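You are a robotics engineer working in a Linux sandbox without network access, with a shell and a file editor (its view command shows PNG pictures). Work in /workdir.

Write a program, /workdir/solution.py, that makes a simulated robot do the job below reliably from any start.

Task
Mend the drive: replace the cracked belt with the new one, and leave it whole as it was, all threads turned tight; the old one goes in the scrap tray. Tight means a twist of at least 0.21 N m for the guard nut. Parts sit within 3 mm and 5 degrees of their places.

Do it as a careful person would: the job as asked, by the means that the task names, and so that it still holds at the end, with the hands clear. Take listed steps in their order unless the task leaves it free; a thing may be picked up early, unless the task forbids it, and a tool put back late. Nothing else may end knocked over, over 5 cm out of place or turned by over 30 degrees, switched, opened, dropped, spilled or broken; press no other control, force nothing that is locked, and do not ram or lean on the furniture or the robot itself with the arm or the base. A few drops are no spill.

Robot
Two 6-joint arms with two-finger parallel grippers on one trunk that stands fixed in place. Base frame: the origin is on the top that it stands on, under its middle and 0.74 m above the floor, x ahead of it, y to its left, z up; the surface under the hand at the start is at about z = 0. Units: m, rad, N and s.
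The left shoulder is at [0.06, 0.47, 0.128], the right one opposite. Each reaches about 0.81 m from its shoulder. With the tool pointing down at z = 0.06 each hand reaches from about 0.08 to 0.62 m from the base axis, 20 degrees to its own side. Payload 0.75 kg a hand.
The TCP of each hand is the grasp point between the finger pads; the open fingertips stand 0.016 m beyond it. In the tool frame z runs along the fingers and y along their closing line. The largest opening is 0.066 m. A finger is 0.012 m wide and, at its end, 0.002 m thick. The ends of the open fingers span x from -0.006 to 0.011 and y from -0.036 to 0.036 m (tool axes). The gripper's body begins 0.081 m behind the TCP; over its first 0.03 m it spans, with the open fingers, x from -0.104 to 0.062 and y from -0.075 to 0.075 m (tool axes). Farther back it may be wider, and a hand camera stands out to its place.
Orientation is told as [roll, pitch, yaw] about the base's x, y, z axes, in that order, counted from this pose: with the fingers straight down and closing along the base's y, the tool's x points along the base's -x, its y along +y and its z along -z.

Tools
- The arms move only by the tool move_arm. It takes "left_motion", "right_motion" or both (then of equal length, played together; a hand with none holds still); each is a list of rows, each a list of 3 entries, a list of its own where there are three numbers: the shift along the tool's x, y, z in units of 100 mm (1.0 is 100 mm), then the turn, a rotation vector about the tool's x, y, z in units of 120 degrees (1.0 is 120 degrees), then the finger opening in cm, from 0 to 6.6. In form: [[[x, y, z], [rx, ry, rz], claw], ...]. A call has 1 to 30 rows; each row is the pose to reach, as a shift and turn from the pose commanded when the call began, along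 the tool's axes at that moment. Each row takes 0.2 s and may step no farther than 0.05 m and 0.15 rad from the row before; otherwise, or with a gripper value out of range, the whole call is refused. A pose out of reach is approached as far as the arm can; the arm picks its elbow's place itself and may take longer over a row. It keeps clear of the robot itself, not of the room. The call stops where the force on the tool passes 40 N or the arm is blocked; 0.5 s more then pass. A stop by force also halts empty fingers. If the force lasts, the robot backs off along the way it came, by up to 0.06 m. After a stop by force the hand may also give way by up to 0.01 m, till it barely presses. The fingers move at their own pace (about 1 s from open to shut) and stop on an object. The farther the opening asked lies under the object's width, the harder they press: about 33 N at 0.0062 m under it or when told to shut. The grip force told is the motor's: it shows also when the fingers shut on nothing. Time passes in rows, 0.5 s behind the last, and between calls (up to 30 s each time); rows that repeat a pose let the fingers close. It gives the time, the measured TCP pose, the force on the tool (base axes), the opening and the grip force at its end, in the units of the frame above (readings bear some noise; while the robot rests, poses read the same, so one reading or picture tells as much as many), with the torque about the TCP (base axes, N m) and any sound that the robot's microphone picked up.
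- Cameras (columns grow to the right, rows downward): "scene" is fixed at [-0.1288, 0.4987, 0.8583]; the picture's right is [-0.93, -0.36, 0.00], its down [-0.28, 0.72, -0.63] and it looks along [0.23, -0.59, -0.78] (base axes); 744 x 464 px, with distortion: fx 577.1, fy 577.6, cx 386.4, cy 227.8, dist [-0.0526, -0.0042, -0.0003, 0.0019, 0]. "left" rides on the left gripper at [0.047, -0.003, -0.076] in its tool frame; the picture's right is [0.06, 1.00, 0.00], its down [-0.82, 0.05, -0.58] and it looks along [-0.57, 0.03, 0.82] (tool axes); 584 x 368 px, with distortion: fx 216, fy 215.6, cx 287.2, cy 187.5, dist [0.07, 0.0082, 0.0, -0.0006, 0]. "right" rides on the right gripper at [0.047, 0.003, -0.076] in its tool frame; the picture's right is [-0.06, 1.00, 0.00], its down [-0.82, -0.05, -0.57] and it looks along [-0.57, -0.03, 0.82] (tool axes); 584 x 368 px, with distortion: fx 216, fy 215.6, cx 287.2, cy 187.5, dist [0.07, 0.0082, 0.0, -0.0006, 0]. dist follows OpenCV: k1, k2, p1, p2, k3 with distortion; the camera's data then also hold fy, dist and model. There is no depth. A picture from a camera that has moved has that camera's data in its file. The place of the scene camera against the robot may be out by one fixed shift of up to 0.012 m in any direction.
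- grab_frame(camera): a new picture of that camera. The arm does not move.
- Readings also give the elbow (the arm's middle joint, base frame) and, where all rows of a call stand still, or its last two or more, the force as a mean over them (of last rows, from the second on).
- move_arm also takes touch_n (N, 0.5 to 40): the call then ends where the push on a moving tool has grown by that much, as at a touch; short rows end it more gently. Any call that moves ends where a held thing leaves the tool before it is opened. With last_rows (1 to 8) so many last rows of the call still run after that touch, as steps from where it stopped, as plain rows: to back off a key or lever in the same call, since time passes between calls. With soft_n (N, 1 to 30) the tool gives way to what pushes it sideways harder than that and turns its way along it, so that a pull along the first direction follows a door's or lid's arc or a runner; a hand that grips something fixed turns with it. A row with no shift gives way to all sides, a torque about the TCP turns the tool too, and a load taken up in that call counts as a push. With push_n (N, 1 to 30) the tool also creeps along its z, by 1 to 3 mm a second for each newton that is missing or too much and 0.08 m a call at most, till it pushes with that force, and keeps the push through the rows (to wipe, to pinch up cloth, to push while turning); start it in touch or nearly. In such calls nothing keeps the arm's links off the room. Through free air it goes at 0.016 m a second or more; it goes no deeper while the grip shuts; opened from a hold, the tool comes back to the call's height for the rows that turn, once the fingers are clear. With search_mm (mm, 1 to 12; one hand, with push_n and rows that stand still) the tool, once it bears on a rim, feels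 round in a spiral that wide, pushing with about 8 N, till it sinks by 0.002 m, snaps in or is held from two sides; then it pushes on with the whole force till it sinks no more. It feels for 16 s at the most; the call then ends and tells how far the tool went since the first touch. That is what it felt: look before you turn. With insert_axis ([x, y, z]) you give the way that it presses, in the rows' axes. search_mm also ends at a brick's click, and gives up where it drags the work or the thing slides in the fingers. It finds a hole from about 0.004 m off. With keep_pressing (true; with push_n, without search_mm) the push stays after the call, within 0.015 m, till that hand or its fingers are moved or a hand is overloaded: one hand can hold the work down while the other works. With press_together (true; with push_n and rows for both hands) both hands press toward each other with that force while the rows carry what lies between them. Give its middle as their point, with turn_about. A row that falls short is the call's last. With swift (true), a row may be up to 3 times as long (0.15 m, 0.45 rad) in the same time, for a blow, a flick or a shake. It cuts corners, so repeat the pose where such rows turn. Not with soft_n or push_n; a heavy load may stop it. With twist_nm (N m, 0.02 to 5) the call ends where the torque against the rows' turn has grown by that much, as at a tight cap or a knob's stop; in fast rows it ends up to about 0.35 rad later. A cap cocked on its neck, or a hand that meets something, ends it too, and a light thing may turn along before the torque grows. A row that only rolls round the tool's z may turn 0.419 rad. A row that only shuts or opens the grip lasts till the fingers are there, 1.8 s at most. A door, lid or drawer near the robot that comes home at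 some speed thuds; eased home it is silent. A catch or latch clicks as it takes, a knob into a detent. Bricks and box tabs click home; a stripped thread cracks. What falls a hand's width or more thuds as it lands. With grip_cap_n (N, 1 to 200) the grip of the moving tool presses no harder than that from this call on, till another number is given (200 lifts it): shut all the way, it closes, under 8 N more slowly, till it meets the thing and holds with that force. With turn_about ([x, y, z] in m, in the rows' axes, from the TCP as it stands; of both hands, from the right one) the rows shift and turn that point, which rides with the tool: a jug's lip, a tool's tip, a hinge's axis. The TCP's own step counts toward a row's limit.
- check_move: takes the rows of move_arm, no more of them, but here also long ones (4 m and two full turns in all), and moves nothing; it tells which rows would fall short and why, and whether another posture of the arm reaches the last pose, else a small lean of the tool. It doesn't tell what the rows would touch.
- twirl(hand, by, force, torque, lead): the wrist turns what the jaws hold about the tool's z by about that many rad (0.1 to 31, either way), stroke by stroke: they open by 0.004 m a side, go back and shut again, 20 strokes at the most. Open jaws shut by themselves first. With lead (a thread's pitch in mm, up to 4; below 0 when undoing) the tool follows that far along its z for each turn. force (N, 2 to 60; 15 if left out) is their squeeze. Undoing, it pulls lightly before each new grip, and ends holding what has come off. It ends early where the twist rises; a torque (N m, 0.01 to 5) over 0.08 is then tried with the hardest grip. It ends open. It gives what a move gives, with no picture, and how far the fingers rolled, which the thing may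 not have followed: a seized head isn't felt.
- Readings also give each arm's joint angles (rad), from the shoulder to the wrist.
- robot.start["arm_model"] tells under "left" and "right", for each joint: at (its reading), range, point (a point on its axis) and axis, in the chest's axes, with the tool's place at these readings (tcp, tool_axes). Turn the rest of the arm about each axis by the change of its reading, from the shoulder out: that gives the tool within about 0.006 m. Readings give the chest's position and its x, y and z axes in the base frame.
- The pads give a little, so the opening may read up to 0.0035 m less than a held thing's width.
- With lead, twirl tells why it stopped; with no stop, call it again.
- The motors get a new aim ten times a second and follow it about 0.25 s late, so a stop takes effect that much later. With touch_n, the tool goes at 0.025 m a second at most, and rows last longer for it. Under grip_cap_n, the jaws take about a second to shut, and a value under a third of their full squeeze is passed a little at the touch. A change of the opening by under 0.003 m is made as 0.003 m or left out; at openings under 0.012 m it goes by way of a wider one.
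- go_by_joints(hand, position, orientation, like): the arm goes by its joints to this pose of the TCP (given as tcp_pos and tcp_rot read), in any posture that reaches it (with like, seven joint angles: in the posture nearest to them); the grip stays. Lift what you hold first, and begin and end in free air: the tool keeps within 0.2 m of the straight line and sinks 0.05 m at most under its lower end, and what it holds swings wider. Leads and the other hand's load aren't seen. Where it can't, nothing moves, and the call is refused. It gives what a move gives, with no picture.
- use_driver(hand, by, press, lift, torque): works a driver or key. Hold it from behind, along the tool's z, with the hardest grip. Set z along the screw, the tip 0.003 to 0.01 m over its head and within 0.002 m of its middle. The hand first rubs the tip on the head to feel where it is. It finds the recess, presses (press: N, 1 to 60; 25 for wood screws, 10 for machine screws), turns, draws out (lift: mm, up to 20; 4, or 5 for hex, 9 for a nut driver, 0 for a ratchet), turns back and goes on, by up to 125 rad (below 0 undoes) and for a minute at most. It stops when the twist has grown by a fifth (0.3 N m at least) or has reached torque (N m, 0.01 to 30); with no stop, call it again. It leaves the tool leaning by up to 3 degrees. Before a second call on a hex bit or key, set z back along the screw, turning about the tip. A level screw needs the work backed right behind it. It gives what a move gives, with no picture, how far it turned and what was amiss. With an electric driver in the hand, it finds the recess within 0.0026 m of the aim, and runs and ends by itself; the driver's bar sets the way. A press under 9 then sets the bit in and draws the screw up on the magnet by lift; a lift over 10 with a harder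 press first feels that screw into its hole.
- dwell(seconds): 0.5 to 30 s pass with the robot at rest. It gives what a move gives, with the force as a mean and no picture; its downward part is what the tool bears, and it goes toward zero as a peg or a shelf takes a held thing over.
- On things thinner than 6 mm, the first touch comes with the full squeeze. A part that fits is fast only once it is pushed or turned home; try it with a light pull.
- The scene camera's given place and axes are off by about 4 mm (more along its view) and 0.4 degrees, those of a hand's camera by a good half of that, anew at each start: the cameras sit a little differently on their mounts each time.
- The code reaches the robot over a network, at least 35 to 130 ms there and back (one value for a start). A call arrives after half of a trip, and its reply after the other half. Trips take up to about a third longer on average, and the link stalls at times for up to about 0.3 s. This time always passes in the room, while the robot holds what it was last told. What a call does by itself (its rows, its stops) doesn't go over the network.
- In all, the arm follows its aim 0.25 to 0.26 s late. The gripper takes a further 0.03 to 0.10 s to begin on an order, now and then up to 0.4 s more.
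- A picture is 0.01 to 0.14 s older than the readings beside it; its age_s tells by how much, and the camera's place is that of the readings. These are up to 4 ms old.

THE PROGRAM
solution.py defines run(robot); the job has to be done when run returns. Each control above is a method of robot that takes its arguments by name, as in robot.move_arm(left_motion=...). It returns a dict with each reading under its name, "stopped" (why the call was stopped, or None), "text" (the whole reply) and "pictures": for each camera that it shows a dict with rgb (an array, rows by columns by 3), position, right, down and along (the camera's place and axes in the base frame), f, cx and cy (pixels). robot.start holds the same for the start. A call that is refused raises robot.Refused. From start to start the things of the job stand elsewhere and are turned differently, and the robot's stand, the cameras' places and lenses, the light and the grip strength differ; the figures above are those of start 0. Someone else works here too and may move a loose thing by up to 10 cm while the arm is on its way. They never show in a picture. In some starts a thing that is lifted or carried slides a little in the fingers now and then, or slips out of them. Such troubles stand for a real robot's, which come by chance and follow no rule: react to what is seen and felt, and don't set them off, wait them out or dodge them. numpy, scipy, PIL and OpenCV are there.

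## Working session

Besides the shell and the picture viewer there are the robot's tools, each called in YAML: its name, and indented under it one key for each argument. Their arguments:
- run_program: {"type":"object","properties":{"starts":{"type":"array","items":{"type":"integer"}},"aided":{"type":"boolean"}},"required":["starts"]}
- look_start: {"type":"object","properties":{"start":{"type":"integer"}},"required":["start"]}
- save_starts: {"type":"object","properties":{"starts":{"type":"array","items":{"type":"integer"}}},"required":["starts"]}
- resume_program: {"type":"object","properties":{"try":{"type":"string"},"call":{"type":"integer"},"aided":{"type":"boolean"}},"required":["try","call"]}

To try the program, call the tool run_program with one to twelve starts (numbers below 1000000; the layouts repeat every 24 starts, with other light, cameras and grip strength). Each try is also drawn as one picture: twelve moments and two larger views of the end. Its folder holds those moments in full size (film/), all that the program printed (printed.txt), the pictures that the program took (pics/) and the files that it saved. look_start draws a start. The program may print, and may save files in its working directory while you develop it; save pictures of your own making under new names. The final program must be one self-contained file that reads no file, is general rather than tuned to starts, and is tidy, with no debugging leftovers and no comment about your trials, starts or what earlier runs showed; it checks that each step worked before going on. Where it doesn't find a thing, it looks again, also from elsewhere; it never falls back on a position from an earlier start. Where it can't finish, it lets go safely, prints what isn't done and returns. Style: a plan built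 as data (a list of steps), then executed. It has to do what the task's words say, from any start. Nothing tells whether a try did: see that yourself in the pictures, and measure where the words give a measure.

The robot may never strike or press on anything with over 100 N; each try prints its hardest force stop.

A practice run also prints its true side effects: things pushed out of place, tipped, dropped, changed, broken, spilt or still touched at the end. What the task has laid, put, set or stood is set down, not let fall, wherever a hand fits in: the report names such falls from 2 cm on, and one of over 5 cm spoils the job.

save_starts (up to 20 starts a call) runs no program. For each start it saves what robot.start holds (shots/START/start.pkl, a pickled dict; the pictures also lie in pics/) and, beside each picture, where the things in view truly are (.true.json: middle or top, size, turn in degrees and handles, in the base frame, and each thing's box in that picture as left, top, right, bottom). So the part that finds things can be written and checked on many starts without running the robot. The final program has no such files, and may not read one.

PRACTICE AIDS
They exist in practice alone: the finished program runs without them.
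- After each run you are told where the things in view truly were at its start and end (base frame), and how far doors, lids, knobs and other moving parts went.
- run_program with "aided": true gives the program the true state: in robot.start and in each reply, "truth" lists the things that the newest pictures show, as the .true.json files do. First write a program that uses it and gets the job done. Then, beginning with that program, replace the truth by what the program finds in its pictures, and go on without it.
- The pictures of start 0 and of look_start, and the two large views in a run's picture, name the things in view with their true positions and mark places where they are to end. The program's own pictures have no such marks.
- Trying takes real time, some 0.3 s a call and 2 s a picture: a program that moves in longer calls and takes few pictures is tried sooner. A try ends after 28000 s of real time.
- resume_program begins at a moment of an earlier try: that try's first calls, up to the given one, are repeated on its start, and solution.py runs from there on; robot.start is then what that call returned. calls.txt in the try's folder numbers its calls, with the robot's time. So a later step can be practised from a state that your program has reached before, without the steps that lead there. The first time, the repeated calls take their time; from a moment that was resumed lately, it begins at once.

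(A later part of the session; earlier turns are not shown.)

```bash
cd /workdir && wc -l src/* && cat src/a_geometry.py src/b_picture.py src/c_belief.py
```

```text
   99 src/a_geometry.py
  230 src/b_picture.py
  121 src/c_belief.py
  262 src/d_arm.py
  123 src/e_models.py
   79 src/f_sight.py
  128 src/g_bench.py
  594 src/h_job.py
 1636 total
"""Replace the cracked belt of the drive and put the drive together again.

The arms read their own pose badly, so the program keeps one Kalman estimate of the arms' reading
errors and of the places of all parts, and corrects it by fitting the parts' outlines to the pictures.
Units are m, rad and N; poses are 4 x 4 matrices.
"""
from itertools import chain, product

import cv2
import numpy as np
from scipy import ndimage
from scipy.linalg import block_diag
from scipy.spatial import ConvexHull
from scipy.spatial.transform import Rotation

MM = 0.001
DEG = np.pi / 180


class Trouble(Exception):
    """A step did not work."""


# ---------------------------------------------------------------- geometry

DOWN = np.diag([-1.0, 1.0, -1.0])


def pose(position=(0, 0, 0), rotation=np.eye(3)):
    T = np.eye(4)
    T[:3, :3], T[:3, 3] = rotation, position
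    return T


def rot(vector):
    return cv2.Rodrigues(np.asarray(vector, float))[0]


def flat(x=0.0, y=0.0, z=0.0, yaw=0.0):
    """The pose of a level thing."""
    return pose((x, y, z), rot([0, 0, yaw]))


def grip_at(x=0.0, y=0.0, z=0.0, yaw=0.0):
    """The pose of a tool that points straight down; its camera looks towards yaw."""
    return pose((x, y, z), rot([0, 0, yaw]) @ DOWN)


def inv(T):
    return pose(-T[:3, :3].T @ T[:3, 3], T[:3, :3].T)


def apply(T, points):
    return np.asarray(points) @ T[:3, :3].T + T[:3, 3]


def nudge(six):
    """The pose made of a shift and a rotation vector."""
    return pose(six[:3], rot(six[3:]))


def offset(A, B=np.eye(4)):
    """The shift and rotation vector that lead from pose B to pose A, in the outer axes."""
    return np.r_[A[:3, 3] - B[:3, 3], Rotation.from_matrix(A[:3, :3] @ B[:3, :3].T).as_rotvec()]


def raised(T, height):
    return flat(z=height) @ T


def spun(T, angle, centre=None):
    """A pose turned about the vertical through centre, or through itself."""
    centre = T[:3, 3] if centre is None else centre
    return flat(*centre, angle) @ flat(*-centre) @ T


def heading(T):
    return np.arctan2(T[1, 0], T[0, 0])


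def tilt(T):
    return np.arccos(min(1.0, abs(T[2, 2])))


def wrap(angle, period=2 * np.pi):
    return (angle + period / 2) % period - period / 2


def length(v):
    return np.linalg.norm(v, axis=-1)


def unit(v):
    return v / np.maximum(length(v), 1e-12)[..., None]


def ramp(x, low, high):
    return np.clip((x - low) / (high - low), 0, 1)


# ---------------------------------------------------------------- pictures

YELLOW, DARK, LIGHT, METAL, RED, GREEN = range(6)


def paints(colour):
    """How much white-balanced colours look like each paint, from 0 to 1."""
    r, g, b = colour[..., 0], colour[..., 1], colour[..., 2]
    top = np.maximum(np.maximum(r, g), b) + 0.02
    spread = top - 0.02 - np.minimum(np.minimum(r, g), b)
    yellow = ramp((np.minimum(r, g) - b) / top, 0.2, 0.42) * ramp(top, 0.33, 0.5)
    red = ramp((r - np.maximum(g, b)) / top, 0.25, 0.45) * ramp(top, 0.1, 0.2)
    green = ramp((g - np.maximum(r, b)) / top, 0.15, 0.33) * ramp(top, 0.1, 0.2)
    blue = ramp((b - r) / top, 0.2, 0.4) * ramp(top, 0.15, 0.3)
    black = ramp(top, 0.58, 0.42) * ramp(spread, 0.4, 0.25) * (1 - red)
    light = ramp((r + g + b) / 3, 0.3, 0.5) * ramp(spread / top, 0.45, 0.25)
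    return np.stack([yellow, np.maximum(np.maximum(blue, black), green), light, light, red, green], -1)


class Picture:
    """A white-balanced picture with its lens, its camera's pose and the pixels that the fingers hide."""

    def __init__(self, data):
        self.rgb = np.asarray(data["rgb"])
        self.height, self.width = self.rgb.shape[:2]
        u, _, v = np.linalg.svd(np.transpose([data["right"], data["down"], data["along"]]))
        self.camera = pose(data["position"], u @ v)
        self.lens = np.array([[data["f"], 0, data["cx"]], [0, data.get("fy", data["f"]), data["cy"]], [0, 0, 1]])
        self.distortion = np.array(data.get("dist", [0] * 5), float)
        image = cv2.GaussianBlur(self.rgb.astype(np.float32), (0, 0), 0.6)
        pixels = image.reshape(-1, 3)[::7]
        floor = pixels.min(1)
        self.image = image / np.median(pixels[floor >= np.percentile(floor, 88)], 0)
        self.hidden = np.zeros((self.height, self.width), np.float32)

    def project(self, points, camera=None):
        local = apply(inv(self.camera if camera is None else camera), points)
        depth = np.maximum(local[..., 2], 1e-4)
        x, y = local[..., 0] / depth, local[..., 1] / depth
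        r = np.minimum(x * x + y * y, 3.0)
        k1, k2, p1, p2, k3 = self.distortion
        gain = 1 + r * (k1 + r * (k2 + r * k3))
        bent = np.stack([x * gain + 2 * p1 * x * y + p2 * (r + 2 * x * x),
                         y * gain + p1 * (r + 2 * y * y) + 2 * p2 * x * y], -1)
        return bent * self.lens.diagonal()[:2] + self.lens[:2, 2]

    def rays(self, pixels):
        pixels = np.asarray(pixels, float).reshape(-1, 1, 2)
        xy = cv2.undistortPointsIter(pixels, self.lens, self.distortion, None, None, (3, 20, 1e-7))[:, 0]
        return unit(np.c_[xy, np.ones(len(xy))] @ self.camera[:3, :3].T)

    def on_plane(self, pixels, z):
        rays = self.rays(pixels)
        return self.camera[:3, 3] + rays * (z - self.camera[2, 3]) / rays[:, 2:]

    def sample(self, pixels, image=None, outside=0):
        pixels = pixels.astype(np.float32)
        return cv2.remap(self.image if image is None else image, pixels[..., 0], pixels[..., 1],
                         cv2.INTER_CUBIC if image is None else cv2.INTER_LINEAR, borderValue=outside)

    def shows(self, pixels):
        return self.sample(pixels.reshape(-1, 1, 2), self.hidden, 1).reshape(pixels.shape[:-1]) < 0.01

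    def slopes(self, points, normals):
        """Pixels along the normals for each small shift and turn of the points, in the camera's axes."""
        local, origin = apply(inv(self.camera), points), np.eye(4)
        moved = self.project(local + 1e-5 * np.eye(3)[:, None], origin) - self.project(local, origin)
        by_shift = (moved * normals).sum(-1).T / 1e-5
        return np.c_[by_shift, np.cross(local, by_shift)]

    def find_edges(self, pixels, normals, paint, reach):
        """How far along each normal the paint really ends (sought within reach), how clearly, and where it is
        lost in shadow.
        """
        reach = np.broadcast_to(reach, len(pixels))[:, None]
        span = np.arange(-np.ceil(reach.max()) - 3, np.ceil(reach.max()) + 3.1, 0.5)
        lines = pixels[:, None] + span[:, None] * normals[:, None]
        colour, row = self.sample(lines), np.arange(len(pixels))
        painted = paints(colour)[row, :, paint]
        inside, outside = painted[:, 2:-10], painted[:, 10:-2] * (paint != METAL)[:, None]
        grey = colour.mean(-1) + 0.02
        outside *= 1 - 0.5 * (paint == DARK)[:, None] * ramp(grey[:, 10:-2] / grey[:, 2:-10], 1.4, 2.2)
        shown = self.sample(lines, self.hidden, 1) < 0.5
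        contrast = length(colour[:, 7:-5] - colour[:, 5:-7])
        away = np.abs(span[6:-6]) / reach
        score = np.minimum(contrast, 0.3) * inside * (1 - outside) * (1 - 0.4 * away ** 2)
        score += 0.05 * contrast * (inside > 0.5) * (outside < 0.5)
        score *= shown[:, 2:-10] * shown[:, 10:-2] * (away <= 1)
        best = score.argmax(1) + 6
        change = unit(colour[row, best + 4] - colour[row, best - 4])
        steep = np.maximum(((colour[:, 2:] - colour[:, :-2]) * change[:, None]).sum(-1), 0)
        for _ in range(2):
            near = np.clip(best[:, None] + np.arange(-3, 4), 1, len(span) - 2)
            peak = np.take_along_axis(steep, near - 1, 1)
            best = near[row, peak.argmax(1)]
        peak = np.maximum(peak - 0.5 * peak.max(1, keepdims=True), 0)
        shadowed = (paint == DARK) & (painted[:, np.abs(span) < 3.1].min(1) > 0.5)
        return (peak * span[near]).sum(1) / (peak.sum(1) + 1e-9), ramp(score.max(1), 0.02, 0.08), shadowed

    def best_shift(self, pixels, normals, paint, reach):
        """The shift in pixels that lays a whole outline best on the picture."""
        pad = reach + 12
        painted = np.where(self.hidden[..., None] > 0, np.nan, paints(self.image))
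        painted = np.pad(painted, ((pad, pad), (pad, pad), (0, 0)), constant_values=np.nan)
        du, dv = np.meshgrid(*[np.arange(-reach, reach + 1, 2)] * 2)
        few = slice(None, None, 1 + len(pixels) // 250)

        def paint_at(distance):
            u, v = ((pixels + distance * normals)[few].round().astype(int) + pad).T
            return painted[v[:, None, None] + dv, u[:, None, None] + du, paint[few, None, None]]

        score = sum(np.nan_to_num(paint_at(-d) - paint_at(d), nan=0.2).mean(0) for d in (3, 7)) / 2
        best = (score - 0.1 * (du ** 2 + dv ** 2) / reach ** 2).argmax()
        return np.array([du.flat[best], dv.flat[best]])


# ---------------------------------------------------------------- shapes

def box(x, y, z, paint, bevel=0.0, traced=True):
    """A solid between pairs of limits given in mm. Only the outlines of traced solids are measured."""
    signs = np.array([[a, b, c] for a in (-1, 1) for b in (-1, 1) for c in (-1, 1)])
    middle, half = np.mean([x, y, z], 1), np.abs(np.diff([x, y, z])[:, 0]) / 2
    cuts = bevel * (1 - np.eye(3)) if bevel else np.zeros((1, 3))
    return np.vstack([middle + signs * (half - cut) for cut in cuts]) * MM, paint, traced


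def disc(x, radius, z, paint, sides=32, traced=True, y=0.0):
    """An upright cylinder given in mm, or a cone where two radii are given."""
    angle = np.arange(sides) * 2 * np.pi / sides
    radii = np.broadcast_to(radius, 2) * (1 + np.pi ** 2 / (3 * sides ** 2))
    rings = [np.c_[x + r * np.cos(angle), y + r * np.sin(angle), np.full(sides, h)] for r, h in zip(radii, z)]
    return np.vstack(rings) * MM, paint, traced


class Shape:
    """A union of painted convex solids, with sample points along their edges."""

    def __init__(self, solids):
        planes, samples, self.first_plane = [], [], []
        for corners, paint, traced in solids:
            hull, first = ConvexHull(corners), len(planes)
            twin = (np.abs(hull.equations[:, None] - hull.equations).max(-1) < 1e-6).argmax(1)
            distinct, face = np.unique(twin, return_inverse=True)
            self.first_plane.append(first)
            planes.extend(hull.equations[distinct])
            for i, corner in zip(*np.nonzero(traced & (face[:, None] < face[hull.neighbors]))):
                a, b = corners[np.delete(hull.simplices[i], corner)]
                count = max(1, round(length(b - a) / (2 * MM)))
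                faces = first + face[[i, hull.neighbors[i, corner]]]
                samples += [np.r_[a + (b - a) * (k + 0.5) / count, (b - a) / count, faces, paint] for k in range(count)]
        planes, samples = np.array(planes), np.reshape(samples, (-1, 9))
        self.normals, self.distances = planes[:, :3], -planes[:, 3]
        self.points, self.steps = samples[:, :3], samples[:, 3:6]
        self.faces, self.edge_paint = samples[:, 6:8].astype(int), samples[:, 8].astype(int)
        self.solid_paint = np.array([solid[1] for solid in solids])
        corners = np.vstack([solid[0] for solid in solids])
        self.middle = (corners.min(0) + corners.max(0)) / 2
        self.radius = length(corners - self.middle).max()
        self.probes = np.unique((self.points / (12 * MM)).round(), axis=0, return_index=True)[1]
        self.probes = self.points[self.probes]

    def cast(self, origin, rays):
        """How far each ray goes till it meets the shape, and the paint that it meets."""
        distance, paint = np.full(len(rays), np.inf), np.zeros(len(rays), int)
        near = length(np.cross(rays, self.middle - origin)) < self.radius
        if near.any():
            slope = (rays[near] @ self.normals.T).astype(np.float32)
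            slope[np.abs(slope) < 1e-9] = 1e-9
            t = (self.distances - self.normals @ origin).astype(np.float32) / slope
            enter = np.maximum.reduceat(np.where(slope < 0, t, -np.inf), self.first_plane, axis=1)
            leave = np.minimum.reduceat(np.where(slope > 0, t, np.inf), self.first_plane, axis=1)
            enter = np.where((enter < leave) & (enter > 0), enter, np.inf)
            distance[near], paint[near] = enter.min(1), self.solid_paint[enter.argmin(1)]
        return distance, paint

    def silhouette(self, T, picture):
        """The edge samples on the solids' rims: points, pixels, outward normals, paints, lengths in pixels."""
        eye = picture.camera[:3, 3]
        facing = self.normals @ apply(inv(T), eye) > self.distances
        points = apply(T, self.points)
        rim = facing[self.faces[:, 0]] != facing[self.faces[:, 1]]
        rim &= (points - eye) @ picture.camera[:3, 2] > 0.02
        points, outward = points[rim], self.normals[self.faces[rim]].sum(1)
        pixels = picture.project(points)
        along = (picture.project(points + 0.05 * self.steps[rim] @ T[:3, :3].T) - pixels) / 0.05
        normals = unit(along[:, ::-1] * [1, -1])
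        normals[(normals * (picture.project(points + 1e-4 * outward @ T[:3, :3].T) - pixels)).sum(1) < 0] *= -1
        return points, pixels, normals, self.edge_paint[rim], length(along)


def cast(placed, origin, rays):
    """Distance and paint of what the rays meet first among (shape, pose) pairs, else of the table."""
    distance, paint = np.full(len(rays), np.inf), np.full(len(rays), LIGHT)
    for shape, T in placed:
        d, p = shape.cast(apply(inv(T), origin), rays @ T[:3, :3])
        paint, distance = np.where(d < distance, p, paint), np.minimum(d, distance)
    return distance, paint


def heights(placed, places):
    """How high the placed shapes stand over each (x, y)."""
    sky = np.array([0, 0, 200.0])
    rays = unit(np.c_[places.reshape(-1, 2), np.zeros(places.size // 2)] - sky)
    return np.maximum(sky[2] + cast(placed, sky, rays)[0] * rays[:, 2], 0).reshape(places.shape[:-1])


class Outline:
    """The samples of the wanted shapes' rims that a picture should show against another paint."""

    def __init__(self, picture, placed, wanted):
        rims = [placed[k][0].silhouette(placed[k][1], picture) for k in wanted]
        self.points, self.pixels, self.normals, self.paint, self.size = (np.concatenate(c) for c in zip(*rims))
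        self.owner = np.repeat(wanted, [len(rim[0]) for rim in rims])
        eye = picture.camera[:3, 3]
        if len(self):
            self.keep(picture.shows(self.pixels - 3 * self.normals) & picture.shows(self.pixels + 3 * self.normals))
        if len(self):
            self.keep(cast(placed, eye, unit(self.points - eye))[0] > length(self.points - eye) - 0.6 * MM)
        if len(self):
            beside = np.vstack([self.pixels + k * self.normals for k in (-2, 0.5, 2.5)])
            same = cast(placed, eye, picture.rays(beside))[1].reshape(3, -1) == self.paint
            self.keep(same[0] & ~same[1] & ~same[2])

    def __len__(self):
        return len(self.owner)

    def keep(self, chosen):
        vars(self).update({name: column[chosen] for name, column in vars(self).items()})


# ---------------------------------------------------------------- what is known

def spread(side, up, lean, turn):
    """Standard deviations of a level thing's pose, from mm and degrees."""
    return np.array([side * MM, side * MM, up * MM, lean * DEG, lean * DEG, turn * DEG])


class Belief:
    """One joint Gaussian over small corrections to all poses."""

    def __init__(self):
        self.mean, self.cov = np.zeros(0), np.zeros((0, 0))

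    def add(self, sigma):
        self.mean = np.r_[self.mean, np.zeros(len(sigma))]
        self.cov = block_diag(self.cov, np.diag(np.square(sigma)))
        return np.arange(len(self.mean) - len(sigma), len(self.mean))

    def forget(self, slots, sigma, keep=0.0):
        self.mean[slots] *= keep
        self.cov[slots] *= keep
        self.cov[:, slots] *= keep
        self.cov[slots, slots] += (1 - keep ** 2) * np.square(sigma)

    def loosen(self, slots, axes):
        self.cov = self.cov.copy()
        self.cov[np.ix_(slots, slots)] += axes @ axes.T

    def solve(self, slopes, misses, weights):
        """Mean and covariance given weighted linear measurements of the change from the present mean."""
        weighted = slopes.T * weights
        cov = np.linalg.solve(np.eye(len(self.mean)) + self.cov @ weighted @ slopes, self.cov)
        cov = (cov + cov.T) / 2
        return self.mean + cov @ weighted @ misses, cov


class Body:
    """A rigid thing that rests on the table (no parent), sits on another body or is held by an arm."""

    def __init__(self, belief, name, shape):
        self.belief, self.name, self.shape = belief, name, shape
        self.slots = belief.add(np.zeros(6))
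        self.parent = self.seat = None

    def pose(self, mean=None):
        mean = self.belief.mean if mean is None else mean
        T = self.seat @ nudge(mean[self.slots])
        return T if self.parent is None else self.parent.pose(mean) @ T

    def is_placed(self):
        return self.seat is not None and (not isinstance(self.parent, Body) or self.parent.is_placed())

    def chain(self):
        return list(self.slots) + ([] if self.parent is None else self.parent.chain())

    def put(self, parent, seat, sigma):
        self.parent, self.seat = parent, seat
        self.belief.forget(self.slots, sigma)

    def hand_to(self, parent, sigma):
        """Give the body another parent where it stands."""
        self.put(parent, self.pose() if parent is None else inv(parent.pose()) @ self.pose(), sigma)


def twists(camera, body, mean):
    """How each correction shifts and turns a body in the camera's axes."""
    result = np.zeros((6, len(mean)))
    seen_from = camera.eye(mean)
    back = inv(inv(seen_from) @ body.pose(mean))
    own = camera.chain()
    for slot in set(own) ^ set(body.chain()):
        other = mean.copy()
        other[slot] += 1e-5
        T = inv(camera.eye(other) if slot in own else seen_from) @ body.pose(other) @ back
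        result[:, slot] = np.r_[T[:3, 3], (T - T.T)[[2, 0, 1], [1, 2, 0]] / 2] / 1e-5
    return result


def fit(belief, camera, picture, bodies, wanted, rough=()):
    """Correct the belief till the wanted bodies' outlines lie on the picture's edges.

    The rough bodies are first sought in a wide window. Returns the new mean and covariance, and for each wanted
    body the length of outline in pixels that should show and the share of it that was found in place.
    """
    mean, cov = belief.mean, belief.cov
    picture.camera = camera.eye(mean)
    motion = {bodies.index(body): twists(camera, body, mean) for body in wanted}

    def trace(chosen):
        picture.camera = camera.eye(mean)
        edges = Outline(picture, [(b.shape, b.pose(mean)) for b in bodies], [bodies.index(b) for b in chosen])
        local, slopes = picture.slopes(edges.points, edges.normals), np.zeros((len(edges), len(mean)))
        for k, twist in motion.items():
            slopes[edges.owner == k] = local[edges.owner == k] @ twist
        return edges, slopes

    if rough:
        edges, slopes = trace(rough)
        if len(edges) > 10:
            shift = picture.best_shift(edges.pixels, edges.normals, edges.paint, 48)
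            mean, _ = belief.solve(slopes, edges.normals @ shift, np.full(len(edges), 10 / len(edges)))
    for widest in (16, 12, 8, 5, 3, 2.5):
        edges, slopes = trace(wanted)
        if not len(edges):
            return belief.mean, belief.cov, {body: (0.0, 0.0) for body in wanted}
        reach = np.clip(3 * np.sqrt(((slopes @ belief.cov) * slopes).sum(1)) + 1.5, 2.5, widest)
        found, clear, shadowed = picture.find_edges(edges.pixels, edges.normals, edges.paint, reach)
        size = np.minimum(edges.size, 5) * np.where(edges.paint == METAL, 0.02, 1)
        weight = clear * size / 3 / np.maximum(1, np.bincount(edges.owner, size)[edges.owner] / 200) / 0.5 ** 2
        misses, left = found + slopes @ (mean - belief.mean), found
        for tolerance in (0.7, 0.35, 0.25):
            mean, cov = belief.solve(slopes, misses, weight / (1 + (left / (tolerance * np.maximum(reach, 4))) ** 2))
            left = misses - slopes @ (mean - belief.mean)
    picture.camera = camera.eye(mean)
    in_place = (clear > 0.3) & (np.abs(left) < 1.5)
    counted = size * np.where(shadowed & ~in_place, 0.25, 1)
    owners = {body: edges.owner == bodies.index(body) for body in wanted}
    return mean, cov, {body: (size[own].sum(), counted[own & in_place].sum() / (counted[own].sum() + 1e-9))
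                       for body, own in owners.items()}
```

```bash
cd /workdir && cat src/d_arm.py src/e_models.py
```

```text
# ---------------------------------------------------------------- arms

TIP = 16.1 * MM
OPEN = 66 * MM
HAND_LENGTH = 0.2
GIVE = 0.2 * MM
CAMERA_MOUNT = {"left": nudge([0.04719, -0.0026, -0.07558, -0.49021, -0.46185, 1.45885]),
                "right": nudge([0.04699, 0.00281, -0.07522, -0.46841, -0.49783, 1.57458])}
FINGER_EDGES = np.array([[[8.45, 0, 16.1], [-1.3, 0, 16.1]], [[17.8, 22.07, -30.3], [8.45, 2.07, 16.1]],
                         [[-1.3, 0, 16.1], [-22.0, 5.75, -40.3]]]) * MM
FINGER_SOLIDS = [np.array([[8.4, 0, 16.1], [-1.3, 0, 16.1], [8.4, 2.1, 16.1], [-1.3, 2.1, 16.1],
                           [21.8, 31, -50], [21.8, 6, -50], [-30, 8, -62], [-30, 31, -62]]) * MM,
                 np.array([[x, y, z] for x, z in ((30.6, -52), (-30, -62), (29, -66)) for y in (6, 60)]) * MM]
JOINT_ERRORS = np.array([1, 1.2, 1.5, 2, 2.5, 3]) * DEG
FINGER = Shape([(solid, DARK, True) for solid in FINGER_SOLIDS])
PALM = Shape([box((-32, 32), (-75, 75), (-115, -81), DARK), box((30, 62), (-16, 16), (-100, -68), DARK),
              box((-125, -30), (-25, 25), (-150, -95), DARK)])
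WOBBLE = np.array([0.4 * MM] * 3 + [0.2 * DEG] * 3)


class Chain:
    """The kinematics of one arm."""
    JOINTS = [0, 1, 3, 4, 5, 6]

    def __init__(self, model, chest):
        self.zero, self.range = np.array(model["at"])[self.JOINTS], np.array(model["range"])[self.JOINTS]
        self.points = np.array(model["point"])[self.JOINTS] + chest
        self.axes = unit(np.array(model["axis"])[self.JOINTS])
        u, _, v = np.linalg.svd(np.transpose(model["tool_axes"]))
        self.tool = pose(np.array(model["tcp"]) + chest, u @ v)

    def forward(self, joints):
        """The tool's pose, and each joint's point and axis."""
        T, points, axes = np.eye(4), [], []
        for axis, point, angle in zip(self.axes, self.points, joints - self.zero):
            points.append(apply(T, point))
            axes.append(T[:3, :3] @ axis)
            R = rot(axis * angle)
            T = T @ pose(point - R @ point, R)
        return T @ self.tool, np.array(points), np.array(axes)

    def jacobian(self, joints):
        T, points, axes = self.forward(joints)
        return T, np.c_[np.cross(axes, T[:3, 3] - points), axes].T

    def inverse(self, goal, joints):
        """The joint angles for a pose, near the given ones; None where it is out of reach."""
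        for _ in range(40):
            T, J = self.jacobian(joints)
            miss = offset(goal, T)
            if np.abs(miss).max() < 1e-5:
                return joints
            step = np.linalg.solve(J.T @ J + 1e-6 * np.eye(6), J.T @ miss)
            joints = joints + step * min(1, 0.4 / np.abs(step).max())
        return None


class Arm:
    """One arm. All its poses are true ones: the readings corrected by the belief."""

    def __init__(self, robot, belief, side):
        self.robot, self.belief, self.side = robot, belief, side
        self.kinematics = Chain(robot.start["arm_model"][side], np.array(robot.start["chest position"]))
        self.joint_slots, self.shift_slots = belief.add(JOINT_ERRORS), belief.add([6 * MM] * 3)
        self.wobble_slots = belief.add(WOBBLE)
        self.mount = CAMERA_MOUNT[side]
        self.shoulder, self.load, self.heard = self.kinematics.points[1], None, ""
        self.slack, self.owed = np.zeros(6), np.zeros(6)
        self.read(robot.start)
        self.claw, self.last_seen = min(self.gap, OPEN), self.pose()

    def read(self, reply):
        reading = {key[len(self.side) + 1:]: value for key, value in reply.items() if key.startswith(self.side + "_")}
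        T = pose(reading["tcp_pos"], Rotation.from_euler("xyz", reading["tcp_rot"]).as_matrix() @ DOWN)
        rough = np.array(reading["joint angles"])[Chain.JOINTS]
        exact = self.kinematics.inverse(T, rough)
        self.joints = rough if exact is None else exact
        self.gap, self.force = reading["finger_gap"], np.array(reading["wrist_force"])
        self.torque = np.array(reading["torque"])
        self.stopped = reply["stopped"]
        self.heard += " ".join(line for line in reply["text"].splitlines() if "heard" in line)

    def pose(self, mean=None, joints=None):
        mean = self.belief.mean if mean is None else mean
        T = self.kinematics.forward((self.joints if joints is None else joints) + mean[self.joint_slots])[0]
        return pose(mean[self.shift_slots]) @ T @ nudge(mean[self.wobble_slots])

    def aim(self):
        """Where the tool would stand if nothing held it back."""
        return self.pose(joints=self.joints + self.owed)

    def eye(self, mean=None):
        return self.pose(mean) @ self.mount

    def chain(self):
        return [*self.joint_slots, *self.shift_slots, *self.wobble_slots]

    def joints_for(self, goal, near=None):
        """The joint readings at which the tool truly stands at goal, or None."""
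        mean = self.belief.mean
        goal = pose(-mean[self.shift_slots]) @ goal @ inv(nudge(mean[self.wobble_slots]))
        joints = self.kinematics.inverse(goal, (self.joints if near is None else near) + mean[self.joint_slots])
        return None if joints is None else joints - mean[self.joint_slots]

    def friction(self, joints):
        """How far each joint's aim has to lead before the joint follows."""
        reach = length((self.kinematics.forward(joints)[0][:3, 3] - self.kinematics.points[0])[:2])
        return np.array([3, 4 + 26 * reach, 9, 2, 5, 3]) * 1e-3

    def polar(self, T):
        """A tool pose as bearing, reach and height from the shoulder, two leans and the wrist's swing."""
        x, y = (T[:3, 3] - self.shoulder)[:2]
        bearing = np.arctan2(y, x)
        angles = Rotation.from_matrix(rot([0, 0, -bearing]) @ T[:3, :3] @ DOWN).as_euler("XYZ")
        return np.r_[bearing, np.hypot(x, y), T[2, 3], angles]

    def cartesian(self, polars):
        """The tool poses of polar ones."""
        bearing, reach, z = np.transpose(polars)[:3]
        T = np.tile(np.eye(4), (len(polars), 1, 1))
        T[:, :3, 3] = self.shoulder * [1, 1, 0] + np.c_[reach * np.cos(bearing), reach * np.sin(bearing), z]
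        turn = Rotation.from_euler("z", bearing[:, None]) * Rotation.from_euler("XYZ", np.array(polars)[:, 3:])
        T[:, :3, :3] = turn.as_matrix() @ DOWN
        return T

    def viewpoint(self, towards, reach, z, swing):
        """An upright polar pose on the line from the shoulder towards a thing; swing is in degrees."""
        return np.array([self.polar(towards)[0], reach, z, 0, 0, swing * DEG])

    def stretch(self, poses):
        """How far the wrist is from the shoulder at each tool pose."""
        return length(poses[..., :3, 3] - HAND_LENGTH * poses[..., :3, 2] - self.shoulder)

    def way(self, corners, pace):
        """The tool poses, one a row, from here through polar corners; the first and last steps are short."""
        corners = np.array([self.polar(self.aim()), *corners])
        change = np.diff(corners, axis=0)
        far = length(np.c_[change[:, 0] * np.maximum(corners[1:, 1], corners[:-1, 1]), change[:, 1:3]])
        turn = np.abs(change[:, 0] + change[:, 5]) + length(change[:, 3:5])
        rows = np.cumsum(np.r_[0, np.maximum(far / pace, np.maximum(turn, np.abs(change[:, 5])) / 0.11) + 1e-6])
        count = int(rows[-1]) + 1
        shares = np.cumsum([0.5] + [1] * (count - 1) + [0.5] if count > 2 else [1] * count) / count
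        return self.cartesian(np.transpose([np.interp(shares * rows[-1], rows, column) for column in corners.T]))

    def follow(self, waypoints, rest=1, lead=True, wound=0.5, **options):
        """Move through joint readings, one a row, leading each joint by its friction.

        The share wound of what the joints fall short of is taken to stay in them as a spring's tension.
        """
        before, slack, rows = self.joints + self.owed, self.slack, [np.zeros(6)]
        aim = self.kinematics.forward(before + slack * self.friction(before))[0]
        for joints, ahead in zip(waypoints, waypoints[2:] + waypoints[-1:] * 2):
            if lead:
                slack = np.clip(slack + 2 * (ahead - before) / self.friction(joints), -1, 1)
            step = offset(inv(aim) @ self.kinematics.forward(joints + slack * self.friction(joints))[0])
            count = int(max(length((step - rows[-1])[:3]) / 0.048, length((step - rows[-1])[3:]) / 0.145)) + 1
            rows.extend(np.linspace(rows[-1], step, count + 1)[1:])
            before = joints
        self.send([(row, self.claw) for row in rows[1:] + rows[-1:] * rest], **options)
        if not self.stopped:
            self.slack, self.owed = slack, wound * (waypoints[-1] - self.joints)

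    def send(self, rows, **options):
        """Play rows of (shift and turn, claw)."""
        motion = [[(step[:3] * 10).tolist(), (step[3:] / (120 * DEG)).tolist(), claw * 100] for step, claw in rows]
        self.read(self.robot.move_arm(**{self.side + "_motion": motion}, **options))
        if self.stopped:
            self.slack, self.owed = np.zeros(6), np.zeros(6)
        if self.load and self.gap < 0.4 * self.load.width:
            raise Trouble(f"the {self.load.name} has left the fingers")

    def move(self, corners, pace=35 * MM, **options):
        """Go through polar corners; False if the move was stopped."""
        waypoints = [self.joints]
        for T in self.way(corners, pace):
            waypoints.append(self.joints_for(T, waypoints[-1]))
            if waypoints[-1] is None:
                raise Trouble(f"the way of the {self.side} arm is out of its reach")
        for part in np.array_split(waypoints[1:], 1 + len(waypoints) // 27):
            self.follow(list(part), **options)
            if self.stopped:
                return False
        return True

    def feel(self, goals, pace=2 * MM):
        """Go through poses where something may be in the way; False if the move was stopped."""
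        return self.move([self.polar(goal) for goal in goals], pace, wound=1)

    def trim(self, goal, side=0.6 * MM, along=0.6 * MM, up=2 * MM, lean=0.9 * DEG):
        """Work off what friction has left of the way to goal; side counts along the fingers' closing line."""
        self.owed = np.zeros(6)
        for _ in range(10):
            miss = offset(goal, self.pose())
            ahead, aside = miss[:2] @ unit(goal[:2, :2].T).T
            if np.hypot(aside / side, ahead / along) < 1 and abs(miss[2]) < up and length(miss[3:]) < lean:
                return True
            before, friction = self.joints, self.friction(self.joints)
            step = np.linalg.solve(self.kinematics.jacobian(before)[1], miss * [1, 1, 0.7, 0.5, 0.5, 0.5])
            self.follow([before + step], lead=False, wound=0)
            self.slack = np.clip(self.slack + (step - self.joints + before) / friction, -1, 1)
        return False

    def set_claw(self, claw, **options):
        self.claw = claw
        self.send([(np.zeros(6), claw)], **options)

    def relax(self):
        """Give way to the force on the tool till little of it is left."""
        for _ in range(3):
            if length(self.force) > 5:
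                self.send([(np.r_[GIVE * self.force @ self.pose()[:3, :3], 0, 0, 0], self.claw)] * 2)
        self.slack, self.owed = np.zeros(6), np.zeros(6)

    def roll_room(self):
        """How far the wrist can roll about the tool's z, backward (below 0) and forward."""
        return np.sort((np.array([-2.9, 2.9]) - self.joints[5]) * -np.sign(self.kinematics.axes[5, 2]))

    def roll(self, stages, rate=0.415, **options):
        """Pass through stages of (angle about the tool's z, shift along it, claw), all counted from the start."""
        rows, before = [], np.zeros(6)
        for angle, shift, self.claw in stages:
            stage = np.array([0, 0, shift, 0, 0, angle])
            count = max(1, int(np.ceil(abs(angle - before[5]) / rate)))
            rows += [(row, self.claw) for row in np.linspace(before, stage, count + 1)[1:]]
            before = stage
        self.send(rows, **options)

    def picture(self):
        picture = Picture(self.robot.grab_frame(camera=self.side)["pictures"][self.side])
        moved = offset(self.pose(), self.last_seen)
        self.belief.forget(self.wobble_slots, WOBBLE, 0.9 * np.exp(-length(moved[:3]) / 0.08 - length(moved[3:])))
        self.last_seen, picture.camera, picture.gap, picture.joints = self.pose(), self.eye(), self.gap, self.joints
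        for sign in (-1, 1):
            for solid in FINGER_SOLIDS:
                corners = (solid + [0, self.gap / 2, 0]) * [1, sign, 1]
                pixels = picture.project(np.linspace(corners[:, None], corners[None], 8).reshape(-1, 3), self.mount)
                cv2.fillConvexPoly(picture.hidden, cv2.convexHull(pixels.round().astype(np.int32)), 1)
        picture.hidden = cv2.dilate(picture.hidden, np.ones((5, 5)))
        return picture

    def find_mount(self, pictures):
        """Fit the camera's place on the hand to the fingers' edges; returns the share of them that fits."""
        belief, mean = Belief(), np.zeros(6)
        belief.add([2 * MM] * 3 + [0.25 * DEG] * 3)
        for reach in (20, 12, 6, 3, 2, 2):
            self.mount, measured = CAMERA_MOUNT[self.side] @ nudge(mean), []
            for picture in pictures:
                picture.camera, hidden, picture.hidden = self.mount, picture.hidden, 0 * picture.hidden
                for sign in (-1, 1):
                    for (a, b), count in zip((FINGER_EDGES + [0, picture.gap / 2, 0]) * [1, sign, 1], (8, 20, 20)):
                        points = np.linspace(a, b, count)[2:-2]
                        pixels = picture.project(points)
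                        normals = unit(picture.project(points + 1e-3 * (b - a)) - pixels)[:, ::-1] * [-sign, sign]
                        found, clear, _ = picture.find_edges(pixels, normals, np.full(len(points), DARK), reach)
                        measured.append(np.c_[-picture.slopes(points, normals), found, clear])
                picture.hidden = hidden
            slopes, found, clear = (np.vstack(measured)[:, columns] for columns in (slice(6), 6, 7))
            mean, _ = belief.solve(slopes, found + slopes @ mean, clear / (1 + (3 * found / reach) ** 2) / 0.3 ** 2)
        self.mount = CAMERA_MOUNT[self.side] @ nudge(mean)
        return np.mean((clear > 0.5) & (np.abs(found) < 0.6))



# ---------------------------------------------------------------- the parts

STUD_X = 112
PULLEYS = {"large": (-52, 32), "small": (60, 22)}
BELT_LEAN = np.arcsin(10 / 112)


def belt_pieces():
    """The belt as a ring of short pieces round the pulleys' places; its toothed inside is not traced."""
    (x0, r0), (x1, r1) = PULLEYS.values()
    side = np.pi / 2 - BELT_LEAN
    corners = [(x0, r0 - 2, a) for a in np.linspace(side, 2 * np.pi - side, 13)]
    corners += [(x1, r1 - 2, a) for a in np.linspace(-side, side, 9)]
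    pieces = []
    for thickness, traced in ((0.5, True), (3.5, False)):
        posts = [np.array([[x + r * np.cos(a), r * np.sin(a), z] for r in (outer - thickness, outer) for z in (0, 15)])
                 for x, outer, a in corners]
        pieces += [(np.vstack([a, b]) * MM, DARK, traced) for a, b in zip(posts, posts[1:] + posts[:1])]
    return pieces


DRIVE = Shape([box((-160, -135), (-50, 50), (0, 4), DARK), box((135, 160), (-50, 50), (0, 4), DARK),
               box((-135, 135), (-50, 50), (0, 4), DARK, 0, False), box((-135, 135), (-46, 46), (4, 46), DARK, 0, False),
               box((-137, 137), (-51.6, 51.6), (46, 50), METAL)]
              + [disc(x, radius, z, METAL, 6, False) for x in (-STUD_X, STUD_X)
                 for radius, z in ((7, (50, 105)), (4, (105, 122)))])
WHEELS = Shape([disc(x, radius - less, z, METAL, 16, False) for x, radius in PULLEYS.values()
                for less, z in ((0, (52, 56)), (6, (56, 73)))])
GUARD = Shape([box((-128, 128), (-39, 39), (15, 18), YELLOW), box((-128, 128), (-41, -38), (0, 18), YELLOW, 1.2),
               box((-128, 128), (38, 41), (0, 18), YELLOW, 1.2), box((-25, 25), (-7, 7), (18, 40), DARK, 3)])
NUT = Shape([disc(0, 14.5, (6, 18), DARK), disc(0, 9, (0, 6), DARK, 16)])
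FLANGES = {size: Shape([disc(0, radius, (0, 3), RED), disc(0, 11.8, (3, 18), RED, 16)])
           for size, (_, radius) in PULLEYS.items()}
BELT = Shape(belt_pieces())
TRAY = Shape([box((-120, 120), (-75, 75), (0, 8), RED)]
             + [box((-120, 120), (63 * sign, 75 * sign), (8, 45), RED) for sign in (-1, 1)]
             + [box((108 * sign, 120 * sign), (-75, 75), (8, 45), RED) for sign in (-1, 1)])
MAST = np.vstack([disc(x, 21, (z, z), DARK, 12)[0] for x, z in ((0, 90), (-185, 600))]), DARK, False
STAND = Shape([MAST, disc(0, 45, (0, 50), LIGHT, 16, False), disc(0, 38, (50, 115), DARK, 12, False)]
              + [solid for y in (-470, 470) for solid in (
                  disc(60, 105, (0, 20), DARK, 12, False, y), disc(60, 62, (20, 80), DARK, 12, False, y),
                  disc(60, 50, (80, 150), DARK, 12, False, y), box((-110, 60), (y - 45, y + 45), (0, 60), DARK, 0, False))])
ALL_ROUND = np.arange(0, 360, 15) * DEG
PADS = flat(z=8 * MM)
IN_HAND = np.array([1 * MM, 0.3 * MM, 1 * MM, 0.8 * DEG, 3 * DEG, 0.8 * DEG])


class Part(Body):
    """A loose thing.

    It is known by its paint, and held across its width by the tool at one of grips, spun by one of turns and first
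    opened to claw. It meets its pins at entry over its place and has play on them; its ends lie span from its middle.
    """
    paint, turns, span = DARK, [0.0], 0.0
    owner = place = last_place = None

    def belongs(self, owner, x, z):
        self.owner, self.place = owner, flat(x * MM, 0, z * MM)
        return self

    def home(self):
        return self.owner.pose() @ self.place

    def mount(self):
        self.put(self.owner, self.place, spread(0.15, 0.1, 0.05, 0.05))
        return self

    def off_home(self):
        return offset(inv(self.home()) @ self.pose())

    def is_near_home(self, point):
        return self.owner is not None and length((point - self.home()[:3, 3])[:2]) < 12 * MM

    def over_home(self):
        """How high the part's higher end is over its place."""
        return self.off_home()[2] + self.span * abs(self.off_home()[4])

    def doubt(self, sigma):
        """The standard deviations of a pose without the turn, where the part is round."""
        return sigma * [1, 1, 1, 1, 1, self.span > 0]

    def slide(self, scale, lean=0.0):
        """Allow for a slide between the pads, starting from a guessed lean."""
        pads = inv(self.seat) @ PADS
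        self.seat = self.seat @ pads @ nudge([0, 0, 0, 0, lean, 0]) @ inv(pads)
        R, point = pads[:3, :3], pads[:3, 3]
        axes = np.block([[R, np.cross(point, R.T).T], [0 * R, R]])
        self.belief.loosen(self.slots, axes * self.doubt(scale * IN_HAND))

    def lose(self):
        self.last_place, self.parent, self.seat = self.pose()[:3, 3], None, None


class Nut(Part):
    width, claw, entry, play, turns = 29 * MM, 45 * MM, 14 * MM, 1 * MM, ALL_ROUND
    grips = [grip_at(z=21 * MM)]


class Flange(Part):
    width, claw, entry, play, turns, paint = 23 * MM, 40 * MM, 10 * MM, 0.8 * MM, ALL_ROUND, RED
    grips = [grip_at(z=23.5 * MM)]


class Guard(Part):
    width, claw, entry, play, span, paint = 14 * MM, 36 * MM, 17 * MM, 0.6 * MM, STUD_X * MM, YELLOW
    grips = [grip_at(z=38 * MM, yaw=yaw) for yaw in (0, np.pi)]


class Belt(Part):
    width, claw, entry, span, turns = 2.2 * MM, 20 * MM, 17 * MM, 80 * MM, [0.0, -12 * DEG, 12 * DEG]
    grips = [grip_at(x * MM, side * (24 - x * np.tan(BELT_LEAN)) * MM, 19 * MM, yaw - side * BELT_LEAN)
             @ pose(rotation=rot([0, -lean * DEG, 0]))
             for x, yaw in ((24, np.pi), (-2, 0)) for side in (-1, 1) for lean in (0, 8, 15)]


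class NewBelt(Belt):
    paint = GREEN


class Tray(Part):
    span, paint = 120 * MM, RED
```

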